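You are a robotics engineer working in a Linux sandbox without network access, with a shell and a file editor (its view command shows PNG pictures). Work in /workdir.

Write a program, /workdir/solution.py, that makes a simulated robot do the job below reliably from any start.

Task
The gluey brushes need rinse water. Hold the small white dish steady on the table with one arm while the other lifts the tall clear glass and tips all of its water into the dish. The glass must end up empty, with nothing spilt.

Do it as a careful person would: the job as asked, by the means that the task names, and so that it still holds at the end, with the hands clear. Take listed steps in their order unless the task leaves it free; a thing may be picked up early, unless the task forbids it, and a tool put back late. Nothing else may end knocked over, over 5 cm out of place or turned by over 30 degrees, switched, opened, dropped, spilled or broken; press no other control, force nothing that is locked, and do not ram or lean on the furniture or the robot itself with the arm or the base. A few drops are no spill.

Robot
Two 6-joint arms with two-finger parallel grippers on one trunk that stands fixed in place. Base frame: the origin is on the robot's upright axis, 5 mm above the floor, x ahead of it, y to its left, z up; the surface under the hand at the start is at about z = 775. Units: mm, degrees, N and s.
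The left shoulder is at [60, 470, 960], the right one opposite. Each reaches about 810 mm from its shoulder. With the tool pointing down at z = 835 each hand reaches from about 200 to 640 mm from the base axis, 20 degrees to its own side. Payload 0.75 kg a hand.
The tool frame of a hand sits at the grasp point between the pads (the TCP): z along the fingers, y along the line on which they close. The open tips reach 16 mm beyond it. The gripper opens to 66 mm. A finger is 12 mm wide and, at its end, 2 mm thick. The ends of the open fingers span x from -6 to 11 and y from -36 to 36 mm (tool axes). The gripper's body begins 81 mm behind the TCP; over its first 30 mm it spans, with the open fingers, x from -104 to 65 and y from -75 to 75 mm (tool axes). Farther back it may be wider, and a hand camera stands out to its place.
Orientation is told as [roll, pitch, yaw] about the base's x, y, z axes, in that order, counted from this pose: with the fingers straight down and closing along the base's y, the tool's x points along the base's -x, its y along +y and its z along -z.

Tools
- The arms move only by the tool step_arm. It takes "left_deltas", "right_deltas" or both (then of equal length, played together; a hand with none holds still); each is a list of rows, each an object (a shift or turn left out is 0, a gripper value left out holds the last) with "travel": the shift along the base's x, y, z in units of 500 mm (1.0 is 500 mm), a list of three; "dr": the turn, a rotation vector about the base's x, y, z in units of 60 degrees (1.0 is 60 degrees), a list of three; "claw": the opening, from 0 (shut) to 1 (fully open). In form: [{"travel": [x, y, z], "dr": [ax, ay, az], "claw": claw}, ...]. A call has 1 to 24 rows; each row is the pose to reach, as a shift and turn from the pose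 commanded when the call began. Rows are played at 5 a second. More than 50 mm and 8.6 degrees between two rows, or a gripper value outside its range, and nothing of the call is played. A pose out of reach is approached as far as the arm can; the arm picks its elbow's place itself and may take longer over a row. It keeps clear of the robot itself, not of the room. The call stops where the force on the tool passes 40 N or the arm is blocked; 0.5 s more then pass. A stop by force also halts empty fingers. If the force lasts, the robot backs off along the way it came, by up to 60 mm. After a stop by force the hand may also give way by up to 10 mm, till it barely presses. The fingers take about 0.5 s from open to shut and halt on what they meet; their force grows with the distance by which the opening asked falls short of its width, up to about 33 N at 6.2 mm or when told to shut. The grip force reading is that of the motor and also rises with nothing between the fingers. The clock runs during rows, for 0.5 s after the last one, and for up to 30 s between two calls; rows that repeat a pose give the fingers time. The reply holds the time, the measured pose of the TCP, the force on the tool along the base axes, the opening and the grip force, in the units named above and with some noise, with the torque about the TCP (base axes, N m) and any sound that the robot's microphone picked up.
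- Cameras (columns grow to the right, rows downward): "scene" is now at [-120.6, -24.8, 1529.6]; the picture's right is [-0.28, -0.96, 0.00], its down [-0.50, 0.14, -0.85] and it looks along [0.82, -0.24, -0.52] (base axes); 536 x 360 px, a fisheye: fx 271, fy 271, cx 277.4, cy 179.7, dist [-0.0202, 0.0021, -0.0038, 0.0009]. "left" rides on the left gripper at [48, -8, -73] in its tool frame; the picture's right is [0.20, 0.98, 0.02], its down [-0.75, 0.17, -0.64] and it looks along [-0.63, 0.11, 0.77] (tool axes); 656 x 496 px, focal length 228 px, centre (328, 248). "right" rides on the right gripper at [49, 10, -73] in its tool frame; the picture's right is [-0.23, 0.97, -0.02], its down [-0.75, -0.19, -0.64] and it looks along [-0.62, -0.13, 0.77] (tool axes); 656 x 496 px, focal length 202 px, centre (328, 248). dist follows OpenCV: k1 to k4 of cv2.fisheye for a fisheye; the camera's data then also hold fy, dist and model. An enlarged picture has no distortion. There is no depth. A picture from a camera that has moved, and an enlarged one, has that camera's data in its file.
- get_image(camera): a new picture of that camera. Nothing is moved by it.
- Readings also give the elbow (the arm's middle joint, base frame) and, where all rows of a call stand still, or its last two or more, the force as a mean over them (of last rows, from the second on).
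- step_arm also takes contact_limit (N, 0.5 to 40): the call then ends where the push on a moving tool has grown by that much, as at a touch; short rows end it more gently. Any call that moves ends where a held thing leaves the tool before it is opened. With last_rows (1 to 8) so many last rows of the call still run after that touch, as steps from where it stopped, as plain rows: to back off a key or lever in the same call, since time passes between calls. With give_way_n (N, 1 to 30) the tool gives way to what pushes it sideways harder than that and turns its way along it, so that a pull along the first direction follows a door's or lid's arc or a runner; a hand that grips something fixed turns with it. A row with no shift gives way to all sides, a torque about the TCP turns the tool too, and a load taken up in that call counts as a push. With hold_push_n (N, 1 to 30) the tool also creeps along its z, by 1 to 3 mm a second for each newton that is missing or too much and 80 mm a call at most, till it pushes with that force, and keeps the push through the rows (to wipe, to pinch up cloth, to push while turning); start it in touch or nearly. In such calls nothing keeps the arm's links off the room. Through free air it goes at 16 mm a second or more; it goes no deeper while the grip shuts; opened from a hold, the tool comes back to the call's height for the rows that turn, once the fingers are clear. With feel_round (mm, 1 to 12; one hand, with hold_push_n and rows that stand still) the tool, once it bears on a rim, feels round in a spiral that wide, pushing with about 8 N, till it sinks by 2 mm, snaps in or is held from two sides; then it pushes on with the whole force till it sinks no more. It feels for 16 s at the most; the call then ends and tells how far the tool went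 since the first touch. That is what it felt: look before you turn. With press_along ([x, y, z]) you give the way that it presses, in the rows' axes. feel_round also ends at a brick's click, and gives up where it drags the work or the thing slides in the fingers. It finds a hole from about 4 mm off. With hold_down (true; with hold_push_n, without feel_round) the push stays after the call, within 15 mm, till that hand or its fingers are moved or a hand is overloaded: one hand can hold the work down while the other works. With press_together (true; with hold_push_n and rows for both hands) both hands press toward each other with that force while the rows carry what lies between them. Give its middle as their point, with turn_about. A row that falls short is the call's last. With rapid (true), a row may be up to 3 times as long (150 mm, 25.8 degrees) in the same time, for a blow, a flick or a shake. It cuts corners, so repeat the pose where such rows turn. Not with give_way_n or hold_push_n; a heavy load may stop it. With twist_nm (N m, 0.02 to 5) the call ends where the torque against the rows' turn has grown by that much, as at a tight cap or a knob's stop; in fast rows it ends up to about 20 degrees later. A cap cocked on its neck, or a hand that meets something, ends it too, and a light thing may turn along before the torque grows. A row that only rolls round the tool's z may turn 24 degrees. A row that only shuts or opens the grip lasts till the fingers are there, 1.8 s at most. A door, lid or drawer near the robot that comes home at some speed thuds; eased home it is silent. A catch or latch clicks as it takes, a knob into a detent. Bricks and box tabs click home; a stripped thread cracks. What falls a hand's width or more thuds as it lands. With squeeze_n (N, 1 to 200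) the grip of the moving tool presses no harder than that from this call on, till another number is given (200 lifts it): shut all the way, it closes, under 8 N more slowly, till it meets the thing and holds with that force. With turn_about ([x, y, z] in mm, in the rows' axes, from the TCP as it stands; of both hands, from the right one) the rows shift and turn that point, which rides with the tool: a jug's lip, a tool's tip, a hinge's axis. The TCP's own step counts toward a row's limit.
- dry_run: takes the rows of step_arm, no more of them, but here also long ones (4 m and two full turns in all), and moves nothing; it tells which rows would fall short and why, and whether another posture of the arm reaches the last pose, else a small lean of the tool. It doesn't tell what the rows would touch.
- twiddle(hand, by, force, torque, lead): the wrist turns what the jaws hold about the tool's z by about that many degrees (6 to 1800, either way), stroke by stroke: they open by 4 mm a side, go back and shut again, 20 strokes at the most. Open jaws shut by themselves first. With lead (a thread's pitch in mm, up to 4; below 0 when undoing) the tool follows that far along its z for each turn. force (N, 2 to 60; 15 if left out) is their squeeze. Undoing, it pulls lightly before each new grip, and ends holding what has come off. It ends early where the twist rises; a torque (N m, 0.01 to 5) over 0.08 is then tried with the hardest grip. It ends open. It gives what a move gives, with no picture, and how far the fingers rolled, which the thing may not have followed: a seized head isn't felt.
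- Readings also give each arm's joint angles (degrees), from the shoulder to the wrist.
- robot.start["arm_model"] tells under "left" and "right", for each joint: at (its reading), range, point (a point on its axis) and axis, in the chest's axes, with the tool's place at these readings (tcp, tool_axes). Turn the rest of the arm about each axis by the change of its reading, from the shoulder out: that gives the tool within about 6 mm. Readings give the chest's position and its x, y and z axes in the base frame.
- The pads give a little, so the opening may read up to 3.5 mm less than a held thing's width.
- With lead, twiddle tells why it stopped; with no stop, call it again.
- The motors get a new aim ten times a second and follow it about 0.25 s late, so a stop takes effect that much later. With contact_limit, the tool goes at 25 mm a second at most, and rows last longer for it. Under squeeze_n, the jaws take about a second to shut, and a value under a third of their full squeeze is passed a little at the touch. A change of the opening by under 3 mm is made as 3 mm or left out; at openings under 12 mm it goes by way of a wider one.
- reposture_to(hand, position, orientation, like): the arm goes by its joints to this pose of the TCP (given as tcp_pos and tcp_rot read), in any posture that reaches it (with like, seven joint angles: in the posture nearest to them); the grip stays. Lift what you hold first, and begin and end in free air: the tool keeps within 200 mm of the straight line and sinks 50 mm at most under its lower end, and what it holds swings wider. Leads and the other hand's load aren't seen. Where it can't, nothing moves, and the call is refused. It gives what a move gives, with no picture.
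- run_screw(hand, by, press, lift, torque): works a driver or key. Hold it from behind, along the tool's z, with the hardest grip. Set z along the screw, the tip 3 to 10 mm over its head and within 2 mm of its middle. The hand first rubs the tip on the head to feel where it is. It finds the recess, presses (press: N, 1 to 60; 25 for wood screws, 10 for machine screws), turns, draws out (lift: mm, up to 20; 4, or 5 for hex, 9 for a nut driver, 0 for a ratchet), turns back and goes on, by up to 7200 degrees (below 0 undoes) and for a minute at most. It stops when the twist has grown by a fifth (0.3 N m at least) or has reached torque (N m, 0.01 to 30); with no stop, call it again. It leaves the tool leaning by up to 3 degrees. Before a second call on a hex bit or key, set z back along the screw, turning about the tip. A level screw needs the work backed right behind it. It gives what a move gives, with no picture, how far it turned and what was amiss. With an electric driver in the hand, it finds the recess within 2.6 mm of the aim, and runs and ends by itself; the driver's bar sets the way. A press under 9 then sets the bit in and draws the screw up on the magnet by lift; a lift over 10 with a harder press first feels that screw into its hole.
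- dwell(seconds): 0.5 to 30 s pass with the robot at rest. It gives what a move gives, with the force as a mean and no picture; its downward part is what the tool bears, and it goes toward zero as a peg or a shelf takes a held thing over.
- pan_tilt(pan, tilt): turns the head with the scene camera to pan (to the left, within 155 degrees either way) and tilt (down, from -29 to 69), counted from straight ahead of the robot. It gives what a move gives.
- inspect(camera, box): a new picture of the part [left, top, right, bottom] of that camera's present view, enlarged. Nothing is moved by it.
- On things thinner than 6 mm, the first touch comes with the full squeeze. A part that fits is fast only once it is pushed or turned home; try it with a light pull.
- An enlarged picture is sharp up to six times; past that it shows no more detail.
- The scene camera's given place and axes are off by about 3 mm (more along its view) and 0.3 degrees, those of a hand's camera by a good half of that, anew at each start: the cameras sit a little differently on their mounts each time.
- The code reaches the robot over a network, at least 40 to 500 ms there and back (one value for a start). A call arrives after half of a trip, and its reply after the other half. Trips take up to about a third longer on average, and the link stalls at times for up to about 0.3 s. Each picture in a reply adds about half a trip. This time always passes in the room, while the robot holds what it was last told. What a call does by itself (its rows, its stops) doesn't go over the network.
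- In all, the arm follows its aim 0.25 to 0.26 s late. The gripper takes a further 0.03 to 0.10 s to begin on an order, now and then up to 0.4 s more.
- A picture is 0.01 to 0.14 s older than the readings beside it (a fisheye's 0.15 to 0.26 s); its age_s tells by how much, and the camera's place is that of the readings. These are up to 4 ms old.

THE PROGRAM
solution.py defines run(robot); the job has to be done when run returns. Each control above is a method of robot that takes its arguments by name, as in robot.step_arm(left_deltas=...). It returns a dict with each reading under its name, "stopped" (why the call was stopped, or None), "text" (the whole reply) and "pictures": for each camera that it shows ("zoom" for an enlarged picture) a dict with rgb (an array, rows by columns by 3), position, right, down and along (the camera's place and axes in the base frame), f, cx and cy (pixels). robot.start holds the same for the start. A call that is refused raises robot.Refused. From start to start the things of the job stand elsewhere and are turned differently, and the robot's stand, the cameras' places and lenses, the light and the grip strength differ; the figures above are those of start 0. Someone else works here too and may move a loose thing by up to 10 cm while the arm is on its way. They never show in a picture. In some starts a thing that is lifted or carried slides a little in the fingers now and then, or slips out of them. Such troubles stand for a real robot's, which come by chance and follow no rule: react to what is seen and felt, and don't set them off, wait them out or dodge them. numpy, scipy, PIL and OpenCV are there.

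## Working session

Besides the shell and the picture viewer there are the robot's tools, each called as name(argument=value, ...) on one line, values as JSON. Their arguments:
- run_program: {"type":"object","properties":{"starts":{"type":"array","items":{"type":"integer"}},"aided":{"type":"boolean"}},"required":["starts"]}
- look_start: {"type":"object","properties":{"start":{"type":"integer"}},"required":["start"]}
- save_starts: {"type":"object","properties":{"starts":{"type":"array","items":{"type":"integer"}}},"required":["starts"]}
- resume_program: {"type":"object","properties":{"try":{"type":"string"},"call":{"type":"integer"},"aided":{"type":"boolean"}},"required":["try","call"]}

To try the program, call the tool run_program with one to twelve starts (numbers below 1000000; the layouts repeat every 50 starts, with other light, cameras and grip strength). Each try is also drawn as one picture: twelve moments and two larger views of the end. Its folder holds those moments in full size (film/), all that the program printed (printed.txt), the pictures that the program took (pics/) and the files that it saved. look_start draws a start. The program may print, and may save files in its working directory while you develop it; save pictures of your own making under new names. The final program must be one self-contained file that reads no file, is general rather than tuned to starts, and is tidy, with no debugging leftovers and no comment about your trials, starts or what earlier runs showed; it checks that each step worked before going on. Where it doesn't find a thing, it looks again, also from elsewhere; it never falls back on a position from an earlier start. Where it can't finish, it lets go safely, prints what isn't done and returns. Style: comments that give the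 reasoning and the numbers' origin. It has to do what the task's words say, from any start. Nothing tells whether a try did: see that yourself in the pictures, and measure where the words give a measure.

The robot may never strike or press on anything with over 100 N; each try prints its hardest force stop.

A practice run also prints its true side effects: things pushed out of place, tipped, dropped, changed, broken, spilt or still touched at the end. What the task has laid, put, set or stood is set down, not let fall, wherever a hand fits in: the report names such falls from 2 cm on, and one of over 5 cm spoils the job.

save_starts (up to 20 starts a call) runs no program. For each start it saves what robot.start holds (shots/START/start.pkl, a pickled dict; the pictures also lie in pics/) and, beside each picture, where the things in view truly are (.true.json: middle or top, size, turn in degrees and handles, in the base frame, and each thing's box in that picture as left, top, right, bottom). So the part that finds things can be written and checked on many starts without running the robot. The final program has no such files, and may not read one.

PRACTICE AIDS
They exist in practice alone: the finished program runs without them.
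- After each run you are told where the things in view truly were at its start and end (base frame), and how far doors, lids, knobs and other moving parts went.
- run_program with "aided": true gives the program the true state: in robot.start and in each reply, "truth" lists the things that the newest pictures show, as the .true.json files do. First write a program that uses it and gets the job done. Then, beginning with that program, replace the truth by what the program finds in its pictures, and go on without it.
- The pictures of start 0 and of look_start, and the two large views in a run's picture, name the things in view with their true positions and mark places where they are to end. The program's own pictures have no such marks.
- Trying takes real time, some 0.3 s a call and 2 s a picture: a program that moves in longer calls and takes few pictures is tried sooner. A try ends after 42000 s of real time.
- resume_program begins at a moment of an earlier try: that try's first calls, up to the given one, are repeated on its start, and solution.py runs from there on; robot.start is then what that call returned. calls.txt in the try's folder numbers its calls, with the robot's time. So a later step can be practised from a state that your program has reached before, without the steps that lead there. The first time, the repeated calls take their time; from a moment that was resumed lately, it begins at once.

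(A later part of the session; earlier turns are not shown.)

run_program(starts=[18,29,16,10,25,1,3,5], aided=true)

```text
start 18: the program ran to its end; ended at 129 s after 88 calls; force stops 0; side effects: none; picture: runs/029_start18/film.png
truly, at the start (base frame, mm): tall glass middle [397.0, 137.0, 864.0], turned -103.0 degrees; small dish middle [458.0, -267.0, 804.0], turned -87.0 degrees; soft mop brush middle [532.0, -289.0, 797.0], turned -168.0 degrees; kitchen scale tare button middle [546.0, 75.0, 808.0], slid to -0.0 (shut 0.0, open 2.0); ring stamp middle [603.0, -318.0, 814.0], turned -79.0 degrees; jar lid middle [651.0, -148.0, 812.0], turned -42.0 degrees; heart stamp middle [650.0, -217.0, 814.0], turned -92.0 degrees; kitchen scale middle [595.0, 165.0, 798.0], turned -61.0 degrees
truly, at the end (base frame, mm): tall glass middle [395.0, 137.0, 864.0], turned -99.0 degrees; small dish middle [458.0, -261.0, 804.0], turned -82.0 degrees; soft mop brush middle [532.0, -289.0, 797.0], turned -169.0 degrees; ring stamp middle [603.0, -318.0, 814.0], turned -79.0 degrees; magenta flake jar middle [624.0, -606.0, 806.0], turned -89.0 degrees; kitchen scale middle [595.0, 165.0, 798.0], turned -61.0 degrees
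truly, parts that move: kitchen scale tare button slides from 0 (shut) to 2 (open) mm: -0 at the start, -0 to -0 on the way, -0 at the end; dial turns from 0 (shut) to 355 (open) degrees: 0 at the start, 0 to 0 on the way, 0 at the end
Done: the glass stands empty, its water is in the dish.

start 29: the program ran to its end; ended at 124 s after 95 calls; force stops 0; side effects: none; picture: runs/029_start29/film.png
truly, at the start (base frame, mm): tall glass middle [393.0, 153.0, 860.0], turned -153.0 degrees; small dish middle [474.0, -250.0, 800.0], turned 108.0 degrees; soft mop brush middle [600.0, -262.0, 793.0], turned -175.0 degrees; heart stamp middle [681.0, -216.0, 809.0], turned -101.0 degrees
truly, at the end (base frame, mm): tall glass middle [400.0, 142.0, 860.0], turned -161.0 degrees; small dish middle [480.0, -243.0, 800.0], turned 111.0 degrees; soft mop brush middle [600.0, -262.0, 793.0], turned -176.0 degrees; ring stamp middle [681.0, -304.0, 809.0], turned -45.0 degrees
truly, parts that move: dial turns from 0 (shut) to 355 (open) degrees: 0 at the start, 0 to 0 on the way, 0 at the end; kitchen scale tare button slides from 0 (shut) to 2 (open) mm: -0 at the start, -0 to -0 on the way, -0 at the end
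Done: the glass stands empty, its water is in the dish.

start 16: the program ran to its end; ended at 128 s after 77 calls; force stops 3, the hardest at 40 N; side effects: jar of brushes tipped; jar of brushes is still touched; picture: runs/029_start16/film.png
truly, at the start (base frame, mm): tall glass middle [413.0, 225.0, 863.0], turned 29.0 degrees; small dish middle [345.0, -260.0, 803.0], turned -178.0 degrees; kitchen scale tare button middle [531.0, 160.0, 807.0], slid to -0.0 (shut 0.0, open 2.0); soft mop brush middle [538.0, -264.0, 796.0], turned -11.0 degrees
truly, at the end (base frame, mm): tall glass middle [420.0, -164.0, 859.0], turned -52.0 degrees; small dish middle [326.0, -329.0, 803.0], turned -176.0 degrees; soft mop brush middle [538.0, -264.0, 796.0], turned -11.0 degrees; jar lid middle [652.0, -137.0, 811.0], turned -46.0 degrees; empty jar middle [652.0, -137.0, 801.0], turned -46.0 degrees; heart stamp middle [655.0, -211.0, 812.0], turned -87.0 degrees; ring stamp middle [639.0, -306.0, 812.0], turned -58.0 degrees; dial middle [657.0, 22.0, 836.0], turned to 0.0 degrees (shut 0.0, open 355.0); kitchen timer middle [657.0, 22.0, 805.0], turned -113.0 degrees; star stamp middle [743.0, -270.0, 812.0], turned -117.0 degrees; jar lid middle [784.0, -92.0, 815.0], turned -28.0 degrees; red flake jar middle [784.0, -92.0, 805.0], turned -28.0 degrees; pad lid middle [715.0, -416.0, 803.0], turned -84.0 degrees; jar lid middle [781.0, -40.0, 815.0], turned -53.0 degrees; mini stamp pad middle [715.0, -416.0, 799.0], turned -84.0 degrees; green flake jar middle [781.0, -40.0, 805.0], turned -53.0 degrees
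truly, parts that move: kitchen scale tare button slides from 0 (shut) to 2 (open) mm: -0 at the start, -0 to -0 on the way, -0 at the end; dial turns from 0 (shut) to 355 (open) degrees: 0 at the start, 0 to 0 on the way, 0 at the end
Trying again: the dish is not where it was.
Trying again: the left arm stopped (stopped in row 4 (left hand): the force on the tool passed its limit at 40 N (the readings are from after the stop); the commanded pose is now the measured one).
Not done: the left arm stopped (stopped in row 6 (left hand): the force on the tool passed its limit at 40 N (the readings are from after the stop); the commanded pose is now the measured one); the left arm stopped (stopped in row 7 (left hand): the force on the tool passed its limit at 40 N (the readings are from after the stop); the commanded pose is now the measured one); the water has not been poured into the dish.

start 10: the program ran to its end; ended at 121 s after 99 calls; force stops 0; side effects: something was spilt; picture: runs/029_start10/film.png
truly, at the start (base frame, mm): tall glass middle [285.0, 96.0, 854.0], turned -72.0 degrees; small dish middle [424.0, -199.0, 794.0], turned 27.0 degrees; kitchen scale tare button middle [520.0, 180.0, 798.0], slid to -0.0 (shut 0.0, open 2.0); soft mop brush middle [521.0, -215.0, 787.0], turned -5.0 degrees; heart stamp middle [597.0, -159.0, 803.0], turned -66.0 degrees; ring stamp middle [635.0, -275.0, 803.0], turned -63.0 degrees; kitchen scale middle [590.0, 255.0, 788.0], turned -76.0 degrees; star stamp middle [675.0, -230.0, 803.0], turned -134.0 degrees; jar lid middle [636.0, -69.0, 802.0], turned -57.0 degrees; dial middle [698.0, 118.0, 827.0], turned to 0.0 degrees (shut 0.0, open 355.0); kitchen timer middle [698.0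, 118.0, 796.0], turned -38.0 degrees
truly, at the end (base frame, mm): tall glass middle [282.0, 92.0, 854.0], turned -68.0 degrees; small dish middle [430.0, -197.0, 794.0], turned 28.0 degrees; soft mop brush middle [521.0, -215.0, 787.0], turned -5.0 degrees; kitchen scale middle [590.0, 255.0, 788.0], turned -76.0 degrees; ring stamp middle [635.0, -275.0, 803.0], turned -63.0 degrees; large black card middle [637.0, -629.0, 782.0], its own corners [[514.0, -499.0, 782.0], [546.0, -783.0, 781.0], [761.0, -759.0, 782.0], [729.0, -475.0, 782.0]], 100% lying open; paper sheet middle [657.0, -598.0, 781.0], its own corners [[532.0, -473.0, 781.0], [568.0, -751.0, 781.0], [782.0, -723.0, 781.0], [746.0, -446.0, 781.0]], 100% lying open
truly, parts that move: kitchen scale tare button slides from 0 (shut) to 2 (open) mm: -0 at the start, -0 to -0 on the way, -0 at the end; dial turns from 0 (shut) to 355 (open) degrees: 0 at the start, 0 to 0 on the way, 0 at the end
Done: the glass stands empty, its water is in the dish.

start 25: the program ran to its end; ended at 119 s after 98 calls; force stops 0; side effects: none; picture: runs/029_start25/film.png
truly, at the start (base frame, mm): tall glass middle [450.0, 103.0, 854.0], turned -27.0 degrees; small dish middle [425.0, -197.0, 793.0], turned -33.0 degrees; kitchen scale tare button middle [535.0, 183.0, 798.0], slid to -0.0 (shut 0.0, open 2.0); kitchen scale middle [592.0, 268.0, 788.0], turned -66.0 degrees; dial middle [666.0, 75.0, 827.0], turned to 0.0 degrees (shut 0.0, open 355.0); soft mop brush middle [542.0, -181.0, 786.0], turned -7.0 degrees; kitchen timer middle [666.0, 75.0, 796.0], turned -55.0 degrees; heart stamp middle [598.0, -146.0, 803.0], turned -51.0 degrees
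truly, at the end (base frame, mm): tall glass middle [445.0, 102.0, 854.0], turned -30.0 degrees; small dish middle [395.0, -102.0, 793.0], turned -25.0 degrees; kitchen scale middle [592.0, 268.0, 788.0], turned -66.0 degrees; magenta flake jar middle [628.0, -501.0, 795.0], turned -90.0 degrees; soft mop brush middle [542.0, -181.0, 786.0], turned -7.0 degrees; large black card middle [642.0, -599.0, 782.0], its own corners [[524.0, -465.0, 782.0], [545.0, -750.0, 781.0], [760.0, -734.0, 782.0], [739.0, -449.0, 782.0]], 100% lying open; paper sheet middle [663.0, -569.0, 781.0], its own corners [[543.0, -440.0, 781.0], [568.0, -718.0, 781.0], [783.0, -699.0, 781.0], [758.0, -420.0, 781.0]], 100% lying open; ring stamp middle [646.0, -232.0, 803.0], turned -106.0 degrees; paper sheet middle [672.0, -570.0, 781.0], its own corners [[552.0, -440.0, 781.0], [576.0, -719.0, 781.0], [791.0, -699.0, 784.0], [767.0, -421.0, 781.0]], 100% lying open
truly, parts that move: kitchen scale tare button slides from 0 (shut) to 2 (open) mm: -0 at the start, -0 to -0 on the way, -0 at the end; dial turns from 0 (shut) to 355 (open) degrees: 0 at the start, 0 to 0 on the way, 0 at the end
Trying again: the dish is not where it was.
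Done: the glass stands empty, its water is in the dish.

start 1: the program ran to its end; ended at 122 s after 93 calls; force stops 0; side effects: none; picture: runs/029_start1/film.png
truly, at the start (base frame, mm): tall glass middle [443.0, 172.0, 847.0], turned 57.0 degrees; small dish middle [428.0, -126.0, 787.0], turned -151.0 degrees; soft mop brush middle [624.0, -158.0, 780.0], turned -174.0 degrees; ring stamp middle [682.0, -219.0, 797.0], turned -107.0 degrees
truly, at the end (base frame, mm): tall glass middle [446.0, 170.0, 847.0], turned 58.0 degrees; small dish middle [429.0, -124.0, 787.0], turned -151.0 degrees; kitchen scale middle [700.0, 310.0, 781.0], turned -80.0 degrees; kitchen scale tare button middle [625.0, 240.0, 791.0], slid to -0.0 (shut 0.0, open 2.0); magenta flake jar middle [687.0, -483.0, 789.0], turned -94.0 degrees
truly, parts that move: kitchen scale tare button slides from 0 (shut) to 2 (open) mm: -0 at the start, -0 to -0 on the way, -0 at the end; dial turns from 0 (shut) to 355 (open) degrees: 0 at the start, 0 to 0 on the way, 0 at the end
Done: the glass stands empty, its water is in the dish.

start 3: the program ran to its end; ended at 117 s after 84 calls; force stops 0; side effects: none; picture: runs/029_start3/film.png
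truly, at the start (base frame, mm): tall glass middle [467.0, 55.0, 856.0], turned 107.0 degrees; small dish middle [375.0, -135.0, 796.0], turned 120.0 degrees; soft mop brush middle [550.0, -203.0, 789.0], turned -4.0 degrees; ring stamp middle [607.0, -275.0, 806.0], turned -94.0 degrees; heart stamp middle [633.0, -155.0, 806.0], turned -71.0 degrees; jar lid middle [663.0, -74.0, 804.0], turned -93.0 degrees
truly, at the end (base frame, mm): tall glass middle [473.0, 37.0, 856.0], turned 88.0 degrees; small dish middle [377.0, -134.0, 796.0], turned 119.0 degrees; kitchen scale middle [602.0, 269.0, 790.0], turned -85.0 degrees; soft mop brush middle [550.0, -203.0, 789.0], turned -4.0 degrees; ring stamp middle [607.0, -275.0, 806.0], turned -94.0 degrees; magenta flake jar middle [650.0, -519.0, 798.0], turned -88.0 degrees
truly, parts that move: kitchen scale tare button slides from 0 (shut) to 2 (open) mm: -0 at the start, -0 to -0 on the way, -0 at the end; dial turns from 0 (shut) to 355 (open) degrees: 0 at the start, 0 to 0 on the way, 0 at the end
Done: the glass stands empty, its water is in the dish.

start 5: the program ran to its end; ended at 159 s after 114 calls; force stops 0; side effects: none; picture: runs/029_start5/film.png
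truly, at the start (base frame, mm): tall glass middle [383.0, 96.0, 861.0], turned -56.0 degrees; small dish middle [428.0, -181.0, 801.0], turned -155.0 degrees; soft mop brush middle [578.0, -313.0, 794.0], turned -4.0 degrees; jar lid middle [698.0, -181.0, 809.0], turned -70.0 degrees; ring stamp middle [670.0, -380.0, 810.0], turned -113.0 degrees; dial middle [668.0, 10.0, 834.0], turned to 0.0 degrees (shut 0.0, open 355.0); heart stamp middle [714.0, -336.0, 810.0], turned -62.0 degrees
truly, at the end (base frame, mm): tall glass middle [383.0, 96.0, 861.0], turned -56.0 degrees; small dish middle [434.0, -178.0, 801.0], turned -154.0 degrees; soft mop brush middle [578.0, -313.0, 794.0], turned -4.0 degrees; ring stamp middle [670.0, -380.0, 810.0], turned -113.0 degrees; kitchen scale middle [633.0, 169.0, 795.0], turned -91.0 degrees
truly, parts that move: dial turns from 0 (shut) to 355 (open) degrees: 0 at the start, 0 to 0 on the way, 0 at the end; kitchen scale tare button slides from 0 (shut) to 2 (open) mm: -0 at the start, -0 to -0 on the way, -0 at the end
Trying again: the dish is not where it was.
Trying again: the left hand's camera has lost the glass.
Trying again: the left hand's camera has lost the glass.
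Trying again: the left hand's camera has lost the glass.
Trying again: the left hand's camera has lost the glass.
Not done: the left hand's camera has lost the glass; the water has not been poured into the dish.
```

```bash
cd /workdir && wc -l src/*.py && cat src/a_motion.py
```

```text
  231 src/a_motion.py
  190 src/b_vision.py
  465 src/c_job.py
  886 total
"""Hold the small white dish with the right hand and empty the tall glass into it with the left.

The right hand pinches the dish's rim. The left takes the glass from the side, rolls it about the
fingers until its lip lies over the dish, pours, and stands it back where it was. Both things are
found by fitting their outlines to the pictures. The arms' readings are some degrees off, so each
grasp is aimed with that hand's own camera, and the pour with the scene camera, which sees lip and
dish in the same frame.

Units are mm, degrees and s, in the base frame. A vessel's pose is its "top" (the middle of its rim)
and its "axis" (pointing out of its mouth); a hand's pose is a place and a matrix of tool axes.
"""

import cv2
import numpy as np
from scipy.spatial import cKDTree
from scipy.spatial.transform import Rotation


class Trouble(Exception):
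    """A step did not work."""


# ------------------------------------------------------------------------------------------ geometry

UP = np.array([0.0, 0.0, 1.0])
FINGERS_DOWN = np.diag([-1.0, 1.0, -1.0])  # the tool's axes at roll = pitch = yaw = 0


def unit(v):
    return v / np.linalg.norm(v, axis=-1, keepdims=True)


def level(v):
    return v * [1, 1, 0]


def turn(axis, degrees):
    return Rotation.from_euler(axis, degrees, degrees=True).as_matrix()


def heading(degrees):
    return turn("z", degrees)[:, 0]


def azimuth(v):
    return np.degrees(np.arctan2(v[1], v[0]))


def angle_between(a, b):
    return np.degrees(np.arccos(np.clip(a @ b, -1, 1)))


def swing(a, b):
    """The smallest rotation that takes direction a to direction b."""
    return Rotation.align_vectors([b], [a])[0].as_matrix()


def tool_axes(yaw, pitch, roll=0.0):
    """Tool axes with the fingers heading along yaw, pitch below level, rolled about themselves."""
    return turn("z", yaw) @ turn("y", pitch - 90) @ FINGERS_DOWN @ turn("z", roll)


def eased(seconds):
    """Fractions of a move, one for each row (5 a second), with a soft start and stop against slosh."""
    rows = max(3, int(np.ceil(5 * seconds)))
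    return (1 - np.cos(np.pi * np.arange(1, rows + 1) / rows)) / 2


# ---------------------------------------------------------------------------------------------- arms

# From the robot's arm model: shoulder to elbow, elbow to wrist, wrist to TCP, and the angle by which
# the cranked upper arm leads the shoulder's reading.
UPPER_ARM, FOREARM, HAND, ELBOW_CRANK = 305.9, 300.0, 200.0, 11.3


class Arm:
    """One arm. Its six joints are waist, shoulder, elbow, forearm roll, wrist bend and tool roll."""

    def __init__(self, job, side, rest_reach, rest_axes):
        self.job, self.side = job, side
        self.shoulder = np.array([60.0, 470.0 if side == "left" else -470.0, 960.0])
        # The wrist is singular when straight, so each arm keeps to one sign of its bend: the left
        # hand is bent up from the forearm to lie level, the right one down.
        self.bend = -1 if side == "left" else 1
        # At rest the hand waits ahead of its own shoulder, above the glass and out of the camera's way.
        self.rest = self.shoulder + rest_reach * unit(level(rest_axes[:, 2])) + 90 * UP, rest_axes
        self.command = self.joints_for(*self.pose())
        # Friction and weight leave each joint off its command, by an angle that depends on the way it
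        # last turned. These rough first values (a centimetre at the hand) are measured anew by each move.
        self.lag = {1: np.array([-0.3, 0.5, -0.6, -0.3, 0.0, -0.6]),
                    -1: np.array([0.3, 2.0, 0.7, 0.3, 0.6, 0.6])}

    def reading(self, name):
        return np.array(self.job.state[f"{self.side}_{name}"])

    def place(self):
        return self.reading("tcp_pos")

    def pose(self):
        return self.place(), turn("xyz", self.reading("tcp_rot")) @ FINGERS_DOWN

    def joints_for(self, place, axes):
        """Inverse kinematics with the elbow up."""
        wrist = place - HAND * axes[:, 2] - self.shoulder
        span = min(np.linalg.norm(wrist), UPPER_ARM + FOREARM - 1)
        at_elbow = np.arccos((UPPER_ARM**2 + FOREARM**2 - span**2) / (2 * UPPER_ARM * FOREARM))
        at_shoulder = np.arccos((UPPER_ARM**2 + span**2 - FOREARM**2) / (2 * UPPER_ARM * span))
        waist = azimuth(wrist)
        shoulder = angle_between(unit(wrist), UP) - np.degrees(at_shoulder) - ELBOW_CRANK
        elbow = 180 + ELBOW_CRANK - np.degrees(at_elbow)
        hand = turn("ZY", [waist, shoulder + elbow - 90]).T @ axes @ tool_axes(0, 0).T
        s = self.bend
        return np.array([waist, shoulder, elbow,
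                         azimuth([-s * hand[2, 0], s * hand[1, 0]]),
                         s * np.degrees(np.arccos(np.clip(hand[0, 0], -1, 1))),
                         azimuth([s * hand[0, 2], s * hand[0, 1]])])

    def pose_at(self, joints):
        """Forward kinematics."""
        waist, shoulder, elbow = joints[:3]
        forearm = turn("ZY", [waist, shoulder + elbow - 90])
        axes = forearm @ turn("XYX", joints[3:]) @ tool_axes(0, 0)
        upper = turn("ZY", [waist, shoulder + ELBOW_CRANK])[:, 2]
        return self.shoulder + UPPER_ARM * upper + FOREARM * forearm[:, 0] + HAND * axes[:, 2], axes

    def rows(self, poses, claw=None):
        """The poses as step_arm takes them: from the last command, in units of 500 mm and 60 degrees."""
        place0, axes0 = self.pose_at(self.command)
        rows = []
        for place, axes in poses:
            spin = Rotation.from_matrix(axes @ axes0.T).as_rotvec(degrees=True)
            rows.append({"travel": ((place - place0) / 500).tolist(), "dr": (spin / 60).tolist()})
            if claw is not None:
                rows[-1]["claw"] = claw
        return {f"{self.side}_deltas": rows}

    def reaches(self, poses):
        """Whether the poses can be reached with room for corrections before a stop or a straight joint."""
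        joints = np.array([self.joints_for(*pose) for pose in poses])
        bend = self.bend * joints[:, 4]
        if joints[:, 1].max() > 68 or joints[:, 2].min() < 32 or bend.min() < 12 or bend.max() > 100:
            return False
        if np.abs(joints[:, [3, 5]]).max() > 165:
            return False
        return "fall short" not in self.job.call("dry_run", **self.rows(poses))["text"]

    def check(self, reply):
        if reply["stopped"] or "out of reach" in reply["text"]:
            self.command = self.joints_for(*self.pose())  # a stopped arm goes on from where it is
            raise Trouble(f"the {self.side} arm stopped ({reply['stopped'] or 'out of reach'})")

    def unfold(self):
        """Go to the rest pose by the joints, which puts the wrist on its working side."""
        place, axes = self.rest
        joints = self.joints_for(place, axes)
        # The robot counts the left arm's waist and rolls mirrored, and lists an unused third joint.
        like = np.insert(joints * [self.bend, 1, 1, self.bend, 1, self.bend], 2, 0)
        angles = Rotation.from_matrix(axes @ FINGERS_DOWN).as_euler("xyz", degrees=True)
        reply = self.job.call("reposture_to", hand=self.side, position=place.tolist(),
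                              orientation=angles.tolist(), like=like.tolist())
        self.command = joints
        self.check(reply)

    def play(self, commands, claw=None, **options):
        for first in range(0, len(commands), 24):  # a call takes 24 rows
            batch = commands[first:first + 24]
            reply = self.job.call("step_arm", **self.rows(map(self.pose_at, batch), claw), **options)
            self.command = batch[-1]
            self.check(reply)

    def follow(self, poses, **options):
        """Make the readings pass through the poses, one a row, by leading each joint by its lag."""
        start = self.joints_for(*self.pose())
        at, lag, way = start, start - self.command, np.zeros(6)
        commands = [self.command]
        for pose in poses + poses[-1:]:
            step = self.joints_for(*pose) - at
            # A step worth under a millimetre at the hand is no reason to reverse a joint.
            step[np.abs(step) < [0.08, 0.12, 0.15, 0.5, 0.3, 0.5]] = 0
            at = at + step
            way = np.where(step != 0, np.sign(step), way)
            wanted = np.select([way > 0, way < 0], [self.lag[1], self.lag[-1]], lag)
            lag = lag + np.clip(wanted - lag, -1.2, 1.2)  # spread over a few rows, so as not to jerk
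            (place0, axes0), (place1, axes1) = self.pose_at(commands[-1]), self.pose_at(at - lag)
            parts = max(np.linalg.norm(place1 - place0) / 45,  # a row may be 50 mm and 8.6 degrees
                        np.degrees(Rotation.from_matrix(axes1 @ axes0.T).magnitude()) / 8)
            commands.extend(np.linspace(commands[-1], at - lag, int(parts) + 2)[1:])
        self.play(commands[1:], **options)
        end = self.joints_for(*self.pose())
        stuck = np.abs(end - start) < 0.06  # such a joint needs a little more lead than it just had
        seen = end - self.command - way * stuck * [0.1, 0.3, 0.3, 0.2, 0.2, 0.2]
        for sign in (1, -1):
            self.lag[sign] = np.where(way == sign, seen, self.lag[sign])

    def move(self, place, axes=None, speed=120, within=None):
        """Move in a straight line; with within, correct a few times until the hand is that near."""
        axes = self.pose()[1] if axes is None else axes
        for _ in range(5):
            place0, axes0 = self.pose()
            spin = Rotation.from_matrix(axes @ axes0.T).as_rotvec()
            length = max(np.linalg.norm(place - place0), HAND * np.linalg.norm(spin))
            self.follow([(place0 + u * (place - place0), Rotation.from_rotvec(u * spin).as_matrix() @ axes0)
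                         for u in eased(length / speed)])
            if within is None or np.linalg.norm(self.place() - place) < within:
                break

    def sweep(self, place, axes, **options):
        """A long move through free air, even in the joints so that the wrist never straightens."""
        start, goal = self.joints_for(*self.pose()), self.joints_for(place, axes)
        seconds = max(np.linalg.norm(place - self.place()) / 150, np.abs(goal - start).max() / 30)
        self.follow([self.pose_at(start + u * (goal - start)) for u in eased(seconds)], **options)

    def withdraw(self, height):
        """Rise to the height, then go to rest."""
        if self.place()[2] < height - 15:
            self.move(level(self.place()) + height * UP, speed=80, within=15)
        if np.linalg.norm(self.place() - self.rest[0]) > 40:
            self.sweep(*self.rest)

    def touch_down(self):
        """Lower the command by 3 mm (a few newtons on this soft arm) until the hand stops following."""
        place, axes = self.pose_at(self.command)
        for depth in range(3, 70, 3):
            height = self.place()[2]
            self.play([self.joints_for(place - depth * UP, axes)] * 2)
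            if self.place()[2] > height - 1:
                return
        raise Trouble(f"the {self.side} hand did not feel the table")

    def grip(self, claw, rows=4, **options):
        self.play([self.command] * rows, claw, **options)
```

```bash
cd /workdir && cat src/b_vision.py
```

```text
# -------------------------------------------------------------------------------------------- seeing

# The vessels' dimensions. With no depth camera, it is their size that gives their distance.
GLASS_HEIGHT, GLASS_RADIUS = 150.0, 31.0
DISH_HEIGHT, DISH_RADIUS = 29.0, 44.5
DISH_PROFILE = [(43.6, DISH_HEIGHT), (DISH_RADIUS, 27.5), (42.5, 20), (38.5, 12), (31, 5)]  # radius, height

WATER_TINT = 0.025  # a centimetre of this water takes some 5 % more red than green; half of that counts


class View:
    """A picture with its camera."""

    def __init__(self, picture):
        self.picture = picture
        self.position = np.array(picture["position"])
        self.axes = np.array([picture["right"], picture["down"], picture["along"]])
        # Contrasts are taken as ratios, to be free of the light; the 20 keeps grain in black parts small.
        self.grey = picture["rgb"].astype(np.float32).mean(axis=2) + 20

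    def project(self, points):
        x, y, z = np.moveaxis((points - self.position) @ self.axes.T, -1, 0)
        scale = self.picture["f"] / np.maximum(z, 1)
        if self.picture.get("model") == "fisheye":
            off_axis = np.maximum(np.hypot(x, y), 1e-6)
            angle = np.arctan2(off_axis, z)
            bent = angle * np.polyval([*self.picture["dist"][::-1], 1], angle**2)
            scale = self.picture["f"] * bent / off_axis
        return np.stack([self.picture["cx"] + scale * x, self.picture["cy"] + scale * y], axis=-1)

    def pixels_per_mm(self, point):
        return self.picture["f"] / max((point - self.position) @ self.axes[2], 50)


def sample(image, pixels):
    return cv2.remap(image, pixels.astype(np.float32), None, cv2.INTER_LINEAR)


# A cue takes a view and a tolerance in pixels. It gives a function that scores short strokes, given by
# their pixels and outward normals: 1 on a clear edge of the cue's kind, 0 on none.

def any_edge(view, width):
    """An edge along the stroke, however faint: clear glass and white on white have little contrast."""
    smooth = cv2.GaussianBlur(np.log(view.grey), (0, 0), 1.2)
    dx, dy = (cv2.Sobel(smooth, cv2.CV_32F, *order, scale=1 / 8) for order in ((1, 0), (0, 1)))
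    crest = cv2.Canny(np.int16(dx * 2e4), np.int16(dy * 2e4), 1, 1, L2gradient=True) > 0
    grain = max(4 * np.percentile(np.hypot(dx, dy), 30), 0.004)  # from the picture's blank parts
    weight = crest / (dx**2 + dy**2 + grain**2) * width * np.sqrt(2 * np.pi)
    # Directions as doubled angles, so that the two flanks of a line add up under the blur.
    doubled = np.float32(np.dstack([(dx**2 - dy**2) * weight, 2 * dx * dy * weight]))
    field = cv2.GaussianBlur(doubled, (0, 0), width)

    def score(pixels, normals):
        nx, ny = np.moveaxis(normals, -1, 0)
        found = sample(field, pixels)
        return np.tanh(np.maximum(found[..., 0] * (nx**2 - ny**2) + found[..., 1] * 2 * nx * ny, -0.2))
    return score


def outermost_edge(view, width):
    """An edge with none beside it on the outside: a glass wall shows many lines within its outline."""
    edge = any_edge(view, width)
    return lambda pixels, normals: (edge(pixels, normals)
                                    - 0.7 * np.maximum(edge(pixels + 3 * width * normals, normals), 0))


def contrast(view, width):
    """How much darker the inside of a stroke is than its outside; 0 beyond the picture's border."""
    grey = cv2.GaussianBlur(view.grey, (0, 0), 0.7 * width)

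    def step(pixels, normals):
        outside, inside = (sample(grey, pixels + side * width * normals) for side in (1, -1))
        return (outside - inside) / (outside + inside + 1) * (np.minimum(outside, inside) > 19)
    return step


def strong_edge(view, width):
    """A step either way: the dish is darker than the table but lighter than its own shadow."""
    step = contrast(view, width)
    return lambda pixels, normals: np.tanh(np.abs(step(pixels, normals)) / 0.1)


def dark_band_edge(view, width):
    """A step into the dark: seen from above, the glass's rim is a dark band."""
    step = contrast(view, width)
    return lambda pixels, normals: np.tanh(np.maximum(step(pixels, normals), 0) / 0.2)


def ring(radius, strokes, height=0.0):
    angle = np.linspace(np.pi, -np.pi, strokes + 1)
    return np.stack([radius * np.cos(angle), radius * np.sin(angle), np.full_like(angle, height)], axis=1)


# An outline gives the lines of a vessel that an eye sees, clockwise about what they enclose. Its frame
# has its origin at the vessel's top, z along its axis and x toward the eye.

def dish_outline(eye):
    rings = np.vstack([ring(radius, 72, height - DISH_HEIGHT) for radius, height in DISH_PROFILE])
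    seen = (rings - eye)[:, :2] * (eye[2] / (eye[2] - rings[:, 2:]))
    hull = cv2.convexHull(seen.astype(np.float32), returnPoints=False)[:, 0]
    return [rings[np.append(hull, hull[0])]]


def rim_outline(eye):
    """The outer and the inner edge of the glass's 2 mm rim."""
    order = 1 if eye[2] > 0 else -1
    return [ring(GLASS_RADIUS + 1, 48)[::order], ring(GLASS_RADIUS - 1, 48)[::-order]]


def glass_outline(eye):
    """The glass's rim and its two sides, which taper slightly toward the foot."""
    cosine = min(GLASS_RADIUS / eye[0], 1)
    radius, height = np.linspace([GLASS_RADIUS + 0.5, -5], [GLASS_RADIUS - 1, 5 - GLASS_HEIGHT], 27).T
    side = np.stack([radius * cosine, radius * np.sqrt(1 - cosine**2), height], axis=1)
    return [ring(GLASS_RADIUS, 44)[::1 if eye[2] > 0 else -1], side, side[::-1] * [1, -1, 1]]


# The stages of a fit, from coarse to fine: outline, cue and tolerance in mm.
DISH = [(dish_outline, any_edge, 4), (dish_outline, any_edge, 2),
        (dish_outline, strong_edge, 1.2), (dish_outline, strong_edge, 0.5)]
DISH_ON_TABLE = DISH[2:]  # two unknowns need no coarse stages, which the holding hand's edges mislead
RIM = [(rim_outline, any_edge, 4), (rim_outline, any_edge, 2),
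       (rim_outline, dark_band_edge, 1), (rim_outline, dark_band_edge, 0.5)]
GLASS = [(glass_outline, any_edge, 4), (glass_outline, any_edge, 2)]
GLASS_FROM_ABOVE = GLASS + RIM[2:]
GLASS_FROM_SIDE = GLASS + [(glass_outline, outermost_edge, 0.9), (glass_outline, outermost_edge, 0.6)]


def frames_facing(eye, tops, axes):
    across = unit(np.cross(axes, eye - tops))
    return np.stack([np.cross(across, axes), across, axes], axis=-2)


def trace(view, outline, tops, axes):
    """The outline's strokes in the picture, as pixels and outward normals, for many poses at once."""
    frames = frames_facing(view.position, tops, axes)
    lines = outline(frames[0] @ (view.position - tops[0]))
    pixels = [view.project(tops[:, None] + line @ frames) for line in lines]
    strokes = np.hstack([np.diff(p, axis=1) for p in pixels])
    return np.hstack([(p[:, 1:] + p[:, :-1]) / 2 for p in pixels]), unit(strokes[..., ::-1] * [1, -1] + 1e-9)


def fit(view, stages, top, axis, spread, lean):
    """The top and axis that match the picture best, and their score, by differential evolution.

    The search starts about the given pose, uncertain by spread (mm, one or one per axis) and lean
    (degrees). The score is roughly the share of the outline that is clearly seen.
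    """
    dice = np.random.default_rng(0)
    sideways = frames_facing(view.position, top, axis)[:2] * np.radians(lean)
    guesses = np.vstack([np.zeros(5), dice.normal(size=(6000, 5))])
    for outline, cue, width in stages:
        score = cue(view, max(width * view.pixels_per_mm(top), 1.0))
        for _ in range(7):
            tops, axes = top + guesses[:, :3] * spread, unit(axis + guesses[:, 3:] @ sideways)
            scores = score(*trace(view, outline, tops, axes)).mean(axis=1)
            # A weak pull toward the expected pose settles ties in the coarse stages.
            ranks = np.argsort(0.0003 * width**2 * (guesses**2).sum(axis=1) - scores)[:50]
            best = guesses[ranks]
            a, b, c = best[dice.integers(len(best), size=(3, 500))]
            # Distance shows least in a picture, so the guesses are stirred most along the line of sight.
            stir = dice.normal(size=a.shape) * 0.02
            stir[:, :3] += dice.normal(size=(len(a), 1)) * (top - view.position) / 400 / np.max(spread)
            guesses = np.vstack([best, a + 0.6 * (b - c) + width * stir])
    return tops[ranks[0]], axes[ranks[0]], scores[ranks[0]]


def scan(view, outline, middle, half):
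    """The three likeliest (score, top) of an upright vessel in a level square about middle."""
    steps = np.arange(-half, half, 4.0)
    tops = middle + np.stack(np.meshgrid(steps, steps, [0]), axis=-1).reshape(-1, 3)
    tops = np.vstack([middle, tops])
    scores = any_edge(view, 2.0)(*trace(view, outline, tops, np.broadcast_to(UP, tops.shape))).mean(axis=1)
    found = []
    for _ in range(3):
        best = scores.argmax()
        found.append((scores[best], tops[best]))
        scores[np.linalg.norm(tops - tops[best], axis=1) < 30] = -1
    return found


def shows_water(view, middle, radius):
    """Whether the bottom of a vessel of this radius is tinted against the table around it."""
    def tint(radii):
        pixels = view.project(middle + np.array([ring(r, 40) for r in radii]))
        rgb = sample(view.picture["rgb"].astype(np.float32), pixels) + 1
        return np.median(np.log(rgb[..., 1] / rgb[..., 0]))
    return tint([6, 12, 18]) - tint([radius + 12, radius + 16]) > WATER_TINT
```

```bash
cd /workdir && sed -n 1,330p src/c_job.py
```

```text
# ----------------------------------------------------------------------------------------- clearance

def block(*spans):
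    grids = [np.linspace(low, high, int((high - low) // 10) + 2) for low, high in spans]
    return np.stack(np.meshgrid(*grids), axis=-1).reshape(-1, 3)


def hand_shape(opening):
    """Points that fill a hand, in its tool frame: rail, camera bracket, wrist and the wedge-shaped fingers."""
    parts = [block((-22, 22), (-75, 75), (-111, -81)), block((-104, 65), (-22, 22), (-125, -78)),
             block((-28, 28), (-28, 28), (-230, -125))]
    for back in range(0, 100, 10):
        growth = min(back / 65, 1)
        finger = block((-6 - 16 * growth, 6 + 16 * growth), (0, 2 + 30 * growth), (16 - back, 16 - back))
        parts += [(finger + [0, opening / 2, 0]) * [1, side, 1] for side in (1, -1)]
    return np.vstack(parts)


def tube(top, radius, height):
    return top + np.vstack([ring(radius, 24, -depth) for depth in np.arange(0, height + 1, 10)])


def placed(shape, poses):
    return np.vstack([place + shape @ axes.T for place, axes in poses])


def gap(points, others):
    """The least distance between two sets of points, as far as it matters."""
    return min(cKDTree(others).query(points, distance_upper_bound=60)[0].min(), 60)


# ------------------------------------------------------------------------------------------- the job

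TRIES = 6

# The dish is wider than the gripper, so it is pinched by its wall, with the fingers leaning as that
# does. They also lean along the rim, which leaves the space over the dish to the glass and the camera.
PINCH_RADIUS, WALL_LEAN, SIDE_LEAN = 41.5, 17.0, 32.0
PINCH_CLAW = 0.4  # 26 mm: a centimetre of play on either side of the wall

# The glass is taken at its middle, the fingers pointing a little down, so that the gripper's body
# (65 mm below them) clears the table.
GRASP_HEIGHT, GRASP_PITCH = 80.0, 10.0
STAND_OFF = GLASS_RADIUS + 16 + 19  # from here the tips, 16 beyond the TCP, are 19 short of the glass
OVERHEAD = 150.0  # this far above the grasp the whole hand passes over the glass
CARRY_HEIGHT = 36.0  # of the glass's foot: more than the arm sags, little enough for a glass of water

# Water that falls from above the shallow dish's rim has the speed to climb out again. So the lip comes
# down to the rim's level, where the glass may rest on it lightly, and stops short of the middle by the
# stream's throw. The heel (the foot's lowest point) stays above the brush and the scale.
LIP_HEIGHT, LIP_SHORT, HEEL_HEIGHT = 28.0, 18.0, 21.0
# The wrist stays at one height while pouring, since the shoulder sticks whenever it reverses. At this
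# one the rolled gripper's rail (75 mm each way) clears the table.
WRIST_HEIGHT = 140.0
POUR_REACH = 720.0  # from the left shoulder to the dish; beyond it the wrist would straighten

# A finger's depth of water reaches the lip at about 80 degrees. A thin trickle breaks into spray and a
# gush overshoots, so the glass goes briskly to level, slowly while it drains, and then well past level.
READY_TILT = 72.0
POUR_SECONDS, POUR_TILTS = [0, 1.2, 2.8, 4.6], [READY_TILT, 89, 95, 112]


class Job:
    def __init__(self, robot):
        self.robot = robot
        self.state = dict(robot.start)
        self.left = Arm(self, "left", 440, tool_axes(5, GRASP_PITCH))
        self.right = Arm(self, "right", 280, tool_axes(5, 70, 45))
        self.scene = None  # the scene camera's present view
        self.table = 775.0  # nominal, until the glass has been measured
        self.glass = self.dish = None  # their tops, as the scene camera sees them
        self.drawn_by = np.zeros(3)  # how far the dish has been slid toward the left arm
        self.steady = False  # whether the right hand holds the dish
        self.held = None  # the carried glass's top and axis in the left tool frame
        self.home = None  # its top and axis, and the tool's axes, as they read when it was picked up
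        self.offset, self.skew = np.zeros(3), np.eye(3)  # from the left arm's readings to the scene camera's
        self.poured = False

    def call(self, name, **arguments):
        try:
            reply = getattr(self.robot, name)(**arguments)
        except self.robot.Refused as refusal:
            raise Trouble(f"{name} was refused ({refusal})") from refusal
        self.state.update(reply)
        return reply

    # Finding things with the scene camera.

    def look(self, camera):
        return View(self.call("get_image", camera=camera)["pictures"][camera])

    def close_up(self, point, half):
        """An enlarged scene picture that spans about half (mm) to each side of the point."""
        size = np.array(self.scene.grey.shape[::-1])
        reach = min(half * self.scene.picture["f"] / np.linalg.norm(point - self.scene.position), size.min() / 2)
        middle = np.clip(self.scene.project(point), reach, size - reach)
        box = [int(edge) for edge in (*(middle - reach), *(middle + reach))]
        return View(self.call("inspect", camera="scene", box=box)["pictures"]["zoom"])

    def glass_near(self, guess):
        top, _, score = fit(self.close_up(guess - 60 * UP, 110), GLASS_FROM_ABOVE, guess, UP, 10, 0)
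        # A ring of another size would fit at a height that no glass on this table can have.
        return top if score > 0.4 and abs(top[2] - guess[2]) < 35 else None

    def dish_near(self, guess, needed=0.48):
        guess = level(guess) + (self.table + DISH_HEIGHT) * UP
        top, _, score = fit(self.close_up(guess, 90), DISH_ON_TABLE, guess, UP, np.array([8, 8, 0]), 0)
        return top if score > needed else None

    def find(self, name, outline, height, confirm):
        """Search the table within the arms' reach, half by half; failing that, with the head turned."""
        for pan in (0, 25, -25):
            if self.scene is None or abs(self.state["head pan, tilt"][0] - pan) > 1:
                self.call("pan_tilt", pan=pan, tilt=52)
                self.scene = self.look("scene")
            guesses = []
            for side in (180, -180):
                middle = np.array([410, side + 8 * pan, self.table + height])  # a degree of pan is 8 mm there
                guesses += scan(self.close_up(middle - height / 2 * UP, 270), outline, middle, 260)
            for _, guess in sorted(guesses, key=lambda scored: -scored[0])[:3]:
                top = confirm(guess)
                if top is not None:
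                    return top
        raise Trouble(f"the {name} was not found")

    def find_glass(self):
        self.glass = self.find("upright glass", glass_outline, GLASS_HEIGHT, self.glass_near)
        self.table = self.glass[2] - GLASS_HEIGHT  # its crisp rim is the best gauge of distance in view

    def find_dish(self):
        self.dish = self.find("dish", dish_outline, DISH_HEIGHT, self.dish_near)

    # The right hand and the dish.

    def plan_pinch(self):
        """Choose the side of the dish to pinch: near the one across from the glass's lip."""
        away = level(self.dish - self.left.shoulder)
        draw = np.array([0, max(0, -away[1] - np.sqrt(max(POUR_REACH**2 - away[0]**2, 0))), 0])
        across = azimuth(away + draw) - 90
        shape, glass = hand_shape(66 * PINCH_CLAW), tube(self.glass, GLASS_RADIUS, GLASS_HEIGHT)
        for side in across + np.array([-12, -5, -20, 2, -28, 10, -36]):
            axes = tool_axes(side + 180, 90 - WALL_LEAN, 90) @ turn("y", SIDE_LEAN)
            pinch = self.dish + PINCH_RADIUS * heading(side)
            viewpoint = pinch + 40 * UP - 48 * unit(level(axes[:, 0]))  # the fingers hide little from here
            places = (viewpoint + 50 * UP, viewpoint, pinch + 30 * UP, pinch - 8 * UP, pinch + draw)
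            poses = [(place, axes) for place in places]
            if gap(placed(shape, poses), glass) > 15 and self.right.reaches(poses):
                return side, axes, viewpoint, draw
        raise Trouble("the right hand has no way to the dish")

    def dish_from_hand(self, guess, axis, spread):
        top, axis, score = fit(self.look("right"), DISH, guess, axis, spread, 3)
        if score < 0.35 or np.linalg.norm(top - guess) > 3.5 * spread or angle_between(axis, UP) > 12:
            raise Trouble("the dish is not where it was")
        return top, axis

    def pinching(self):
        return 2 < self.right.reading("opening") < 11  # the curved wall keeps the pads some 6 mm apart

    def hold_dish(self):
        arm = self.right
        self.find_glass()
        self.find_dish()
        side, axes, viewpoint, draw = self.plan_pinch()
        arm.sweep(viewpoint + 50 * UP, axes, claw=PINCH_CLAW)
        arm.move(viewpoint, axes)
        top, axis = self.dish_from_hand(self.dish, UP, 10)
        skew = swing(UP, axis)  # the dish stands level, so its apparent lean is the readings' error
        # The leaning tips meet the wall to one side of the TCP; 6 mm along the rim make up for that.
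        to_rim = skew @ (PINCH_RADIUS * heading(side) + 6 * heading(side + 90) + 2 * UP)
        arm.move(top + to_rim + 28 * UP, skew @ axes, within=3)
        top, _ = self.dish_from_hand(top, axis, 3)
        arm.move(top + to_rim, skew @ axes, speed=40, within=3)
        arm.grip(0, rows=7, squeeze_n=8)  # firm enough to steady it, too light to lever it off the table
        if not self.pinching():
            raise Trouble("the fingers missed the dish's rim")
        if draw.any():  # the left arm cannot pour this far away, so the dish is slid toward it first
            arm.move(arm.place() + draw, speed=40, within=5)
            self.dish, self.drawn_by = self.dish + draw, self.drawn_by + draw
        arm.touch_down()
        self.check_dish()

    def check_dish(self):
        seen = self.dish_near(self.dish, needed=0.38)  # the hand hides part of the outline
        self.steady = seen is not None and self.pinching()
        if not self.steady:
            raise Trouble("the dish is not in the right hand")
        self.dish = seen

    def slide_dish_back(self):
        """Undo a slide that was more than half of the 5 cm by which a thing may end out of place."""
        if self.pinching() and np.linalg.norm(self.drawn_by) > 25:
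            self.right.move(self.right.place() - self.drawn_by, speed=20)
            self.right.touch_down()
            self.drawn_by = np.zeros(3)

    def free_right(self):
        self.steady = False
        self.right.grip(PINCH_CLAW)
        self.right.withdraw(self.table + DISH_HEIGHT + 70)

    # The left hand and the glass.

    def obstacles(self, dish_height):
        dish = tube(level(self.dish) + (self.table + dish_height) * UP, DISH_RADIUS, dish_height)
        return np.vstack([placed(hand_shape(6), [self.right.pose()]), dish])

    def plan_grasp(self):
        """Choose the heading of the fingers: as near to straight out from the shoulder as there is room."""
        grasp = level(self.glass) + (self.table + GRASP_HEIGHT) * UP
        straight = azimuth(grasp - self.left.shoulder)
        shape, obstacles = hand_shape(66), self.obstacles(DISH_HEIGHT)
        for needed in (35, 20):
            for yaw in straight + np.array([0, -10, -20, 10, -30, 20, -40, -50, -60, -70]):
                # The way in, widened by the corrections that the hand's camera may ask for.
                back, aside = grasp - (STAND_OFF + 8) * heading(yaw), 15 * heading(yaw + 90)
                places = (back + OVERHEAD * UP, back + OVERHEAD / 2 * UP,
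                          back - 8 * UP + aside, back - 8 * UP - aside, grasp)
                poses = [(place, tool_axes(yaw, GRASP_PITCH)) for place in places]
                if gap(placed(shape, poses), obstacles) > needed and self.left.reaches(poses):
                    return yaw
        raise Trouble("the left hand has no way to the glass")

    def glass_from_hand(self, guess, axis, spread):
        top, axis, score = fit(self.look("left"), GLASS_FROM_SIDE, guess, axis, spread, 3)
        if score < 0.25 or np.linalg.norm((top - guess) / spread) > 4:
            raise Trouble("the left hand's camera has lost the glass")
        return top, axis

    def take_glass(self):
        arm = self.left
        self.find_glass()
        yaw = self.plan_grasp()
        planned = tool_axes(yaw, GRASP_PITCH)
        to_stand_off = (GRASP_HEIGHT - GLASS_HEIGHT) * UP - STAND_OFF * heading(yaw)
        arm.sweep(self.glass + to_stand_off + OVERHEAD * UP, planned, claw=1)
        for height in (85, 15):  # someone may move the glass, so look before each part of the way down
            seen = self.glass_near(self.glass)
            if seen is None or np.linalg.norm(seen - self.glass) > 12:
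                raise Trouble("the glass is not where it was")
            arm.move(self.glass + to_stand_off + height * UP, planned)
        top, axis = self.glass_from_hand(self.glass, UP, 12)
        for _ in range(4):  # the open fingers clear the glass by 2 mm a side, so line up that well
            skew = swing(UP, axis)
            axes = skew @ planned
            arm.move(top + skew @ to_stand_off + 3 * UP, axes, speed=60)
            top, axis = self.glass_from_hand(top, axis, 4)
            grasp = top - (GLASS_HEIGHT - GRASP_HEIGHT) * axis
            if abs((grasp - arm.place()) @ axes[:, 1]) < 2:
                break
        arm.move(grasp, axes, speed=40)
        arm.grip(0, squeeze_n=200)
        self.measure_hold(top, axis)
        top, axis = self.rim()
        self.offset, self.skew = self.glass - top, swing(axis, UP)
        self.home = self.home or (top, axis, axes)
        arm.move(arm.place() + CARRY_HEIGHT * UP, axes, speed=50, within=8)
        self.check_hold()

    def gripping(self):
        return 52 < self.left.reading("opening") < 65

    def measure_hold(self, top, axis):
        if not self.gripping():
            raise Trouble("the glass is not between the fingers")
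        top, axis = self.glass_from_hand(top, axis, 5 + 13 * np.abs(axis))  # it can slide far only lengthwise
        place, axes = self.left.pose()
        self.held = axes.T @ (top - place), axes.T @ axis

    def check_hold(self):
        self.measure_hold(*self.rim())
        # Held nearer to its mouth, the glass would drag its foot, and the lower finger would meet the dish.
        if self.held[0] @ self.held[1] < 52:
            raise Trouble("the glass has slid in the fingers")

    def rim(self, pose=None):
        """The held glass's top and axis, by the readings or with the hand at the given pose."""
        place, axes = pose or self.left.pose()
        return place + axes @ self.held[0], axes @ self.held[1]

    def carry(self, place, axes):
        """Carry the glass on an arc about the shoulder, round the dish, and check the hold on the way."""
        arm = self.left
        place0, axes0 = arm.pose()
        arc = azimuth(place - arm.shoulder) - azimuth(place0 - arm.shoulder)
        unturned = turn("z", -arc) @ (place - arm.shoulder)
        spin = Rotation.from_matrix(turn("z", -arc) @ axes @ axes0.T).as_rotvec()

        def at(u, detour):
            waist = turn("z", u * arc + detour * np.sin(np.pi * u))
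            return (arm.shoulder + waist @ ((1 - u) * (place0 - arm.shoulder) + u * unturned),
                    waist @ Rotation.from_rotvec(u * spin).as_matrix() @ axes0)

        def merit(detour):  # up to 20 mm of room are worth a detour
            room = gap(placed(shape, [at(u, detour) for u in np.linspace(0.1, 0.9, 9)]), others)
            return min(room, 20) - detour / 2

        shape = np.vstack([hand_shape(60), (tube(self.rim()[0], GLASS_RADIUS, GLASS_HEIGHT) - place0) @ axes0])
        others = self.obstacles(2 * CARRY_HEIGHT) - self.offset  # counted tall, so as not to pass over it
        detour = max(range(0, 25, 4), key=merit)
        legs = int(np.linalg.norm(place - place0) // 120) + 1
        for leg in range(legs):
            arm.follow([at((leg + u) / legs, detour) for u in eased(1.6)])
            self.check_hold()

    def standing_pose(self, stand, height):
        """The hand's pose with the glass upright at this height over a stand such as self.home."""
        top, axis, axes = stand
        axes = swing(axes @ self.held[1], axis) @ axes
        return top - axes @ self.held[0] + height * UP, axes

    def set_down(self, stand):
        # The first centimetre takes up the joints' friction, which would else feel like the table.
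        self.left.move(*self.standing_pose(stand, CARRY_HEIGHT - 12), speed=40)
        self.left.touch_down()
        self.held = None

    def put_back(self):
        if self.held is None:
            self.take_glass()
        else:
            self.roll_by(-50, 25)
            self.roll_by(-self.roll(), 30)
            self.check_hold()
        self.carry(*self.standing_pose(self.home, CARRY_HEIGHT))
        self.set_down(self.home)

    def free_left(self):
```

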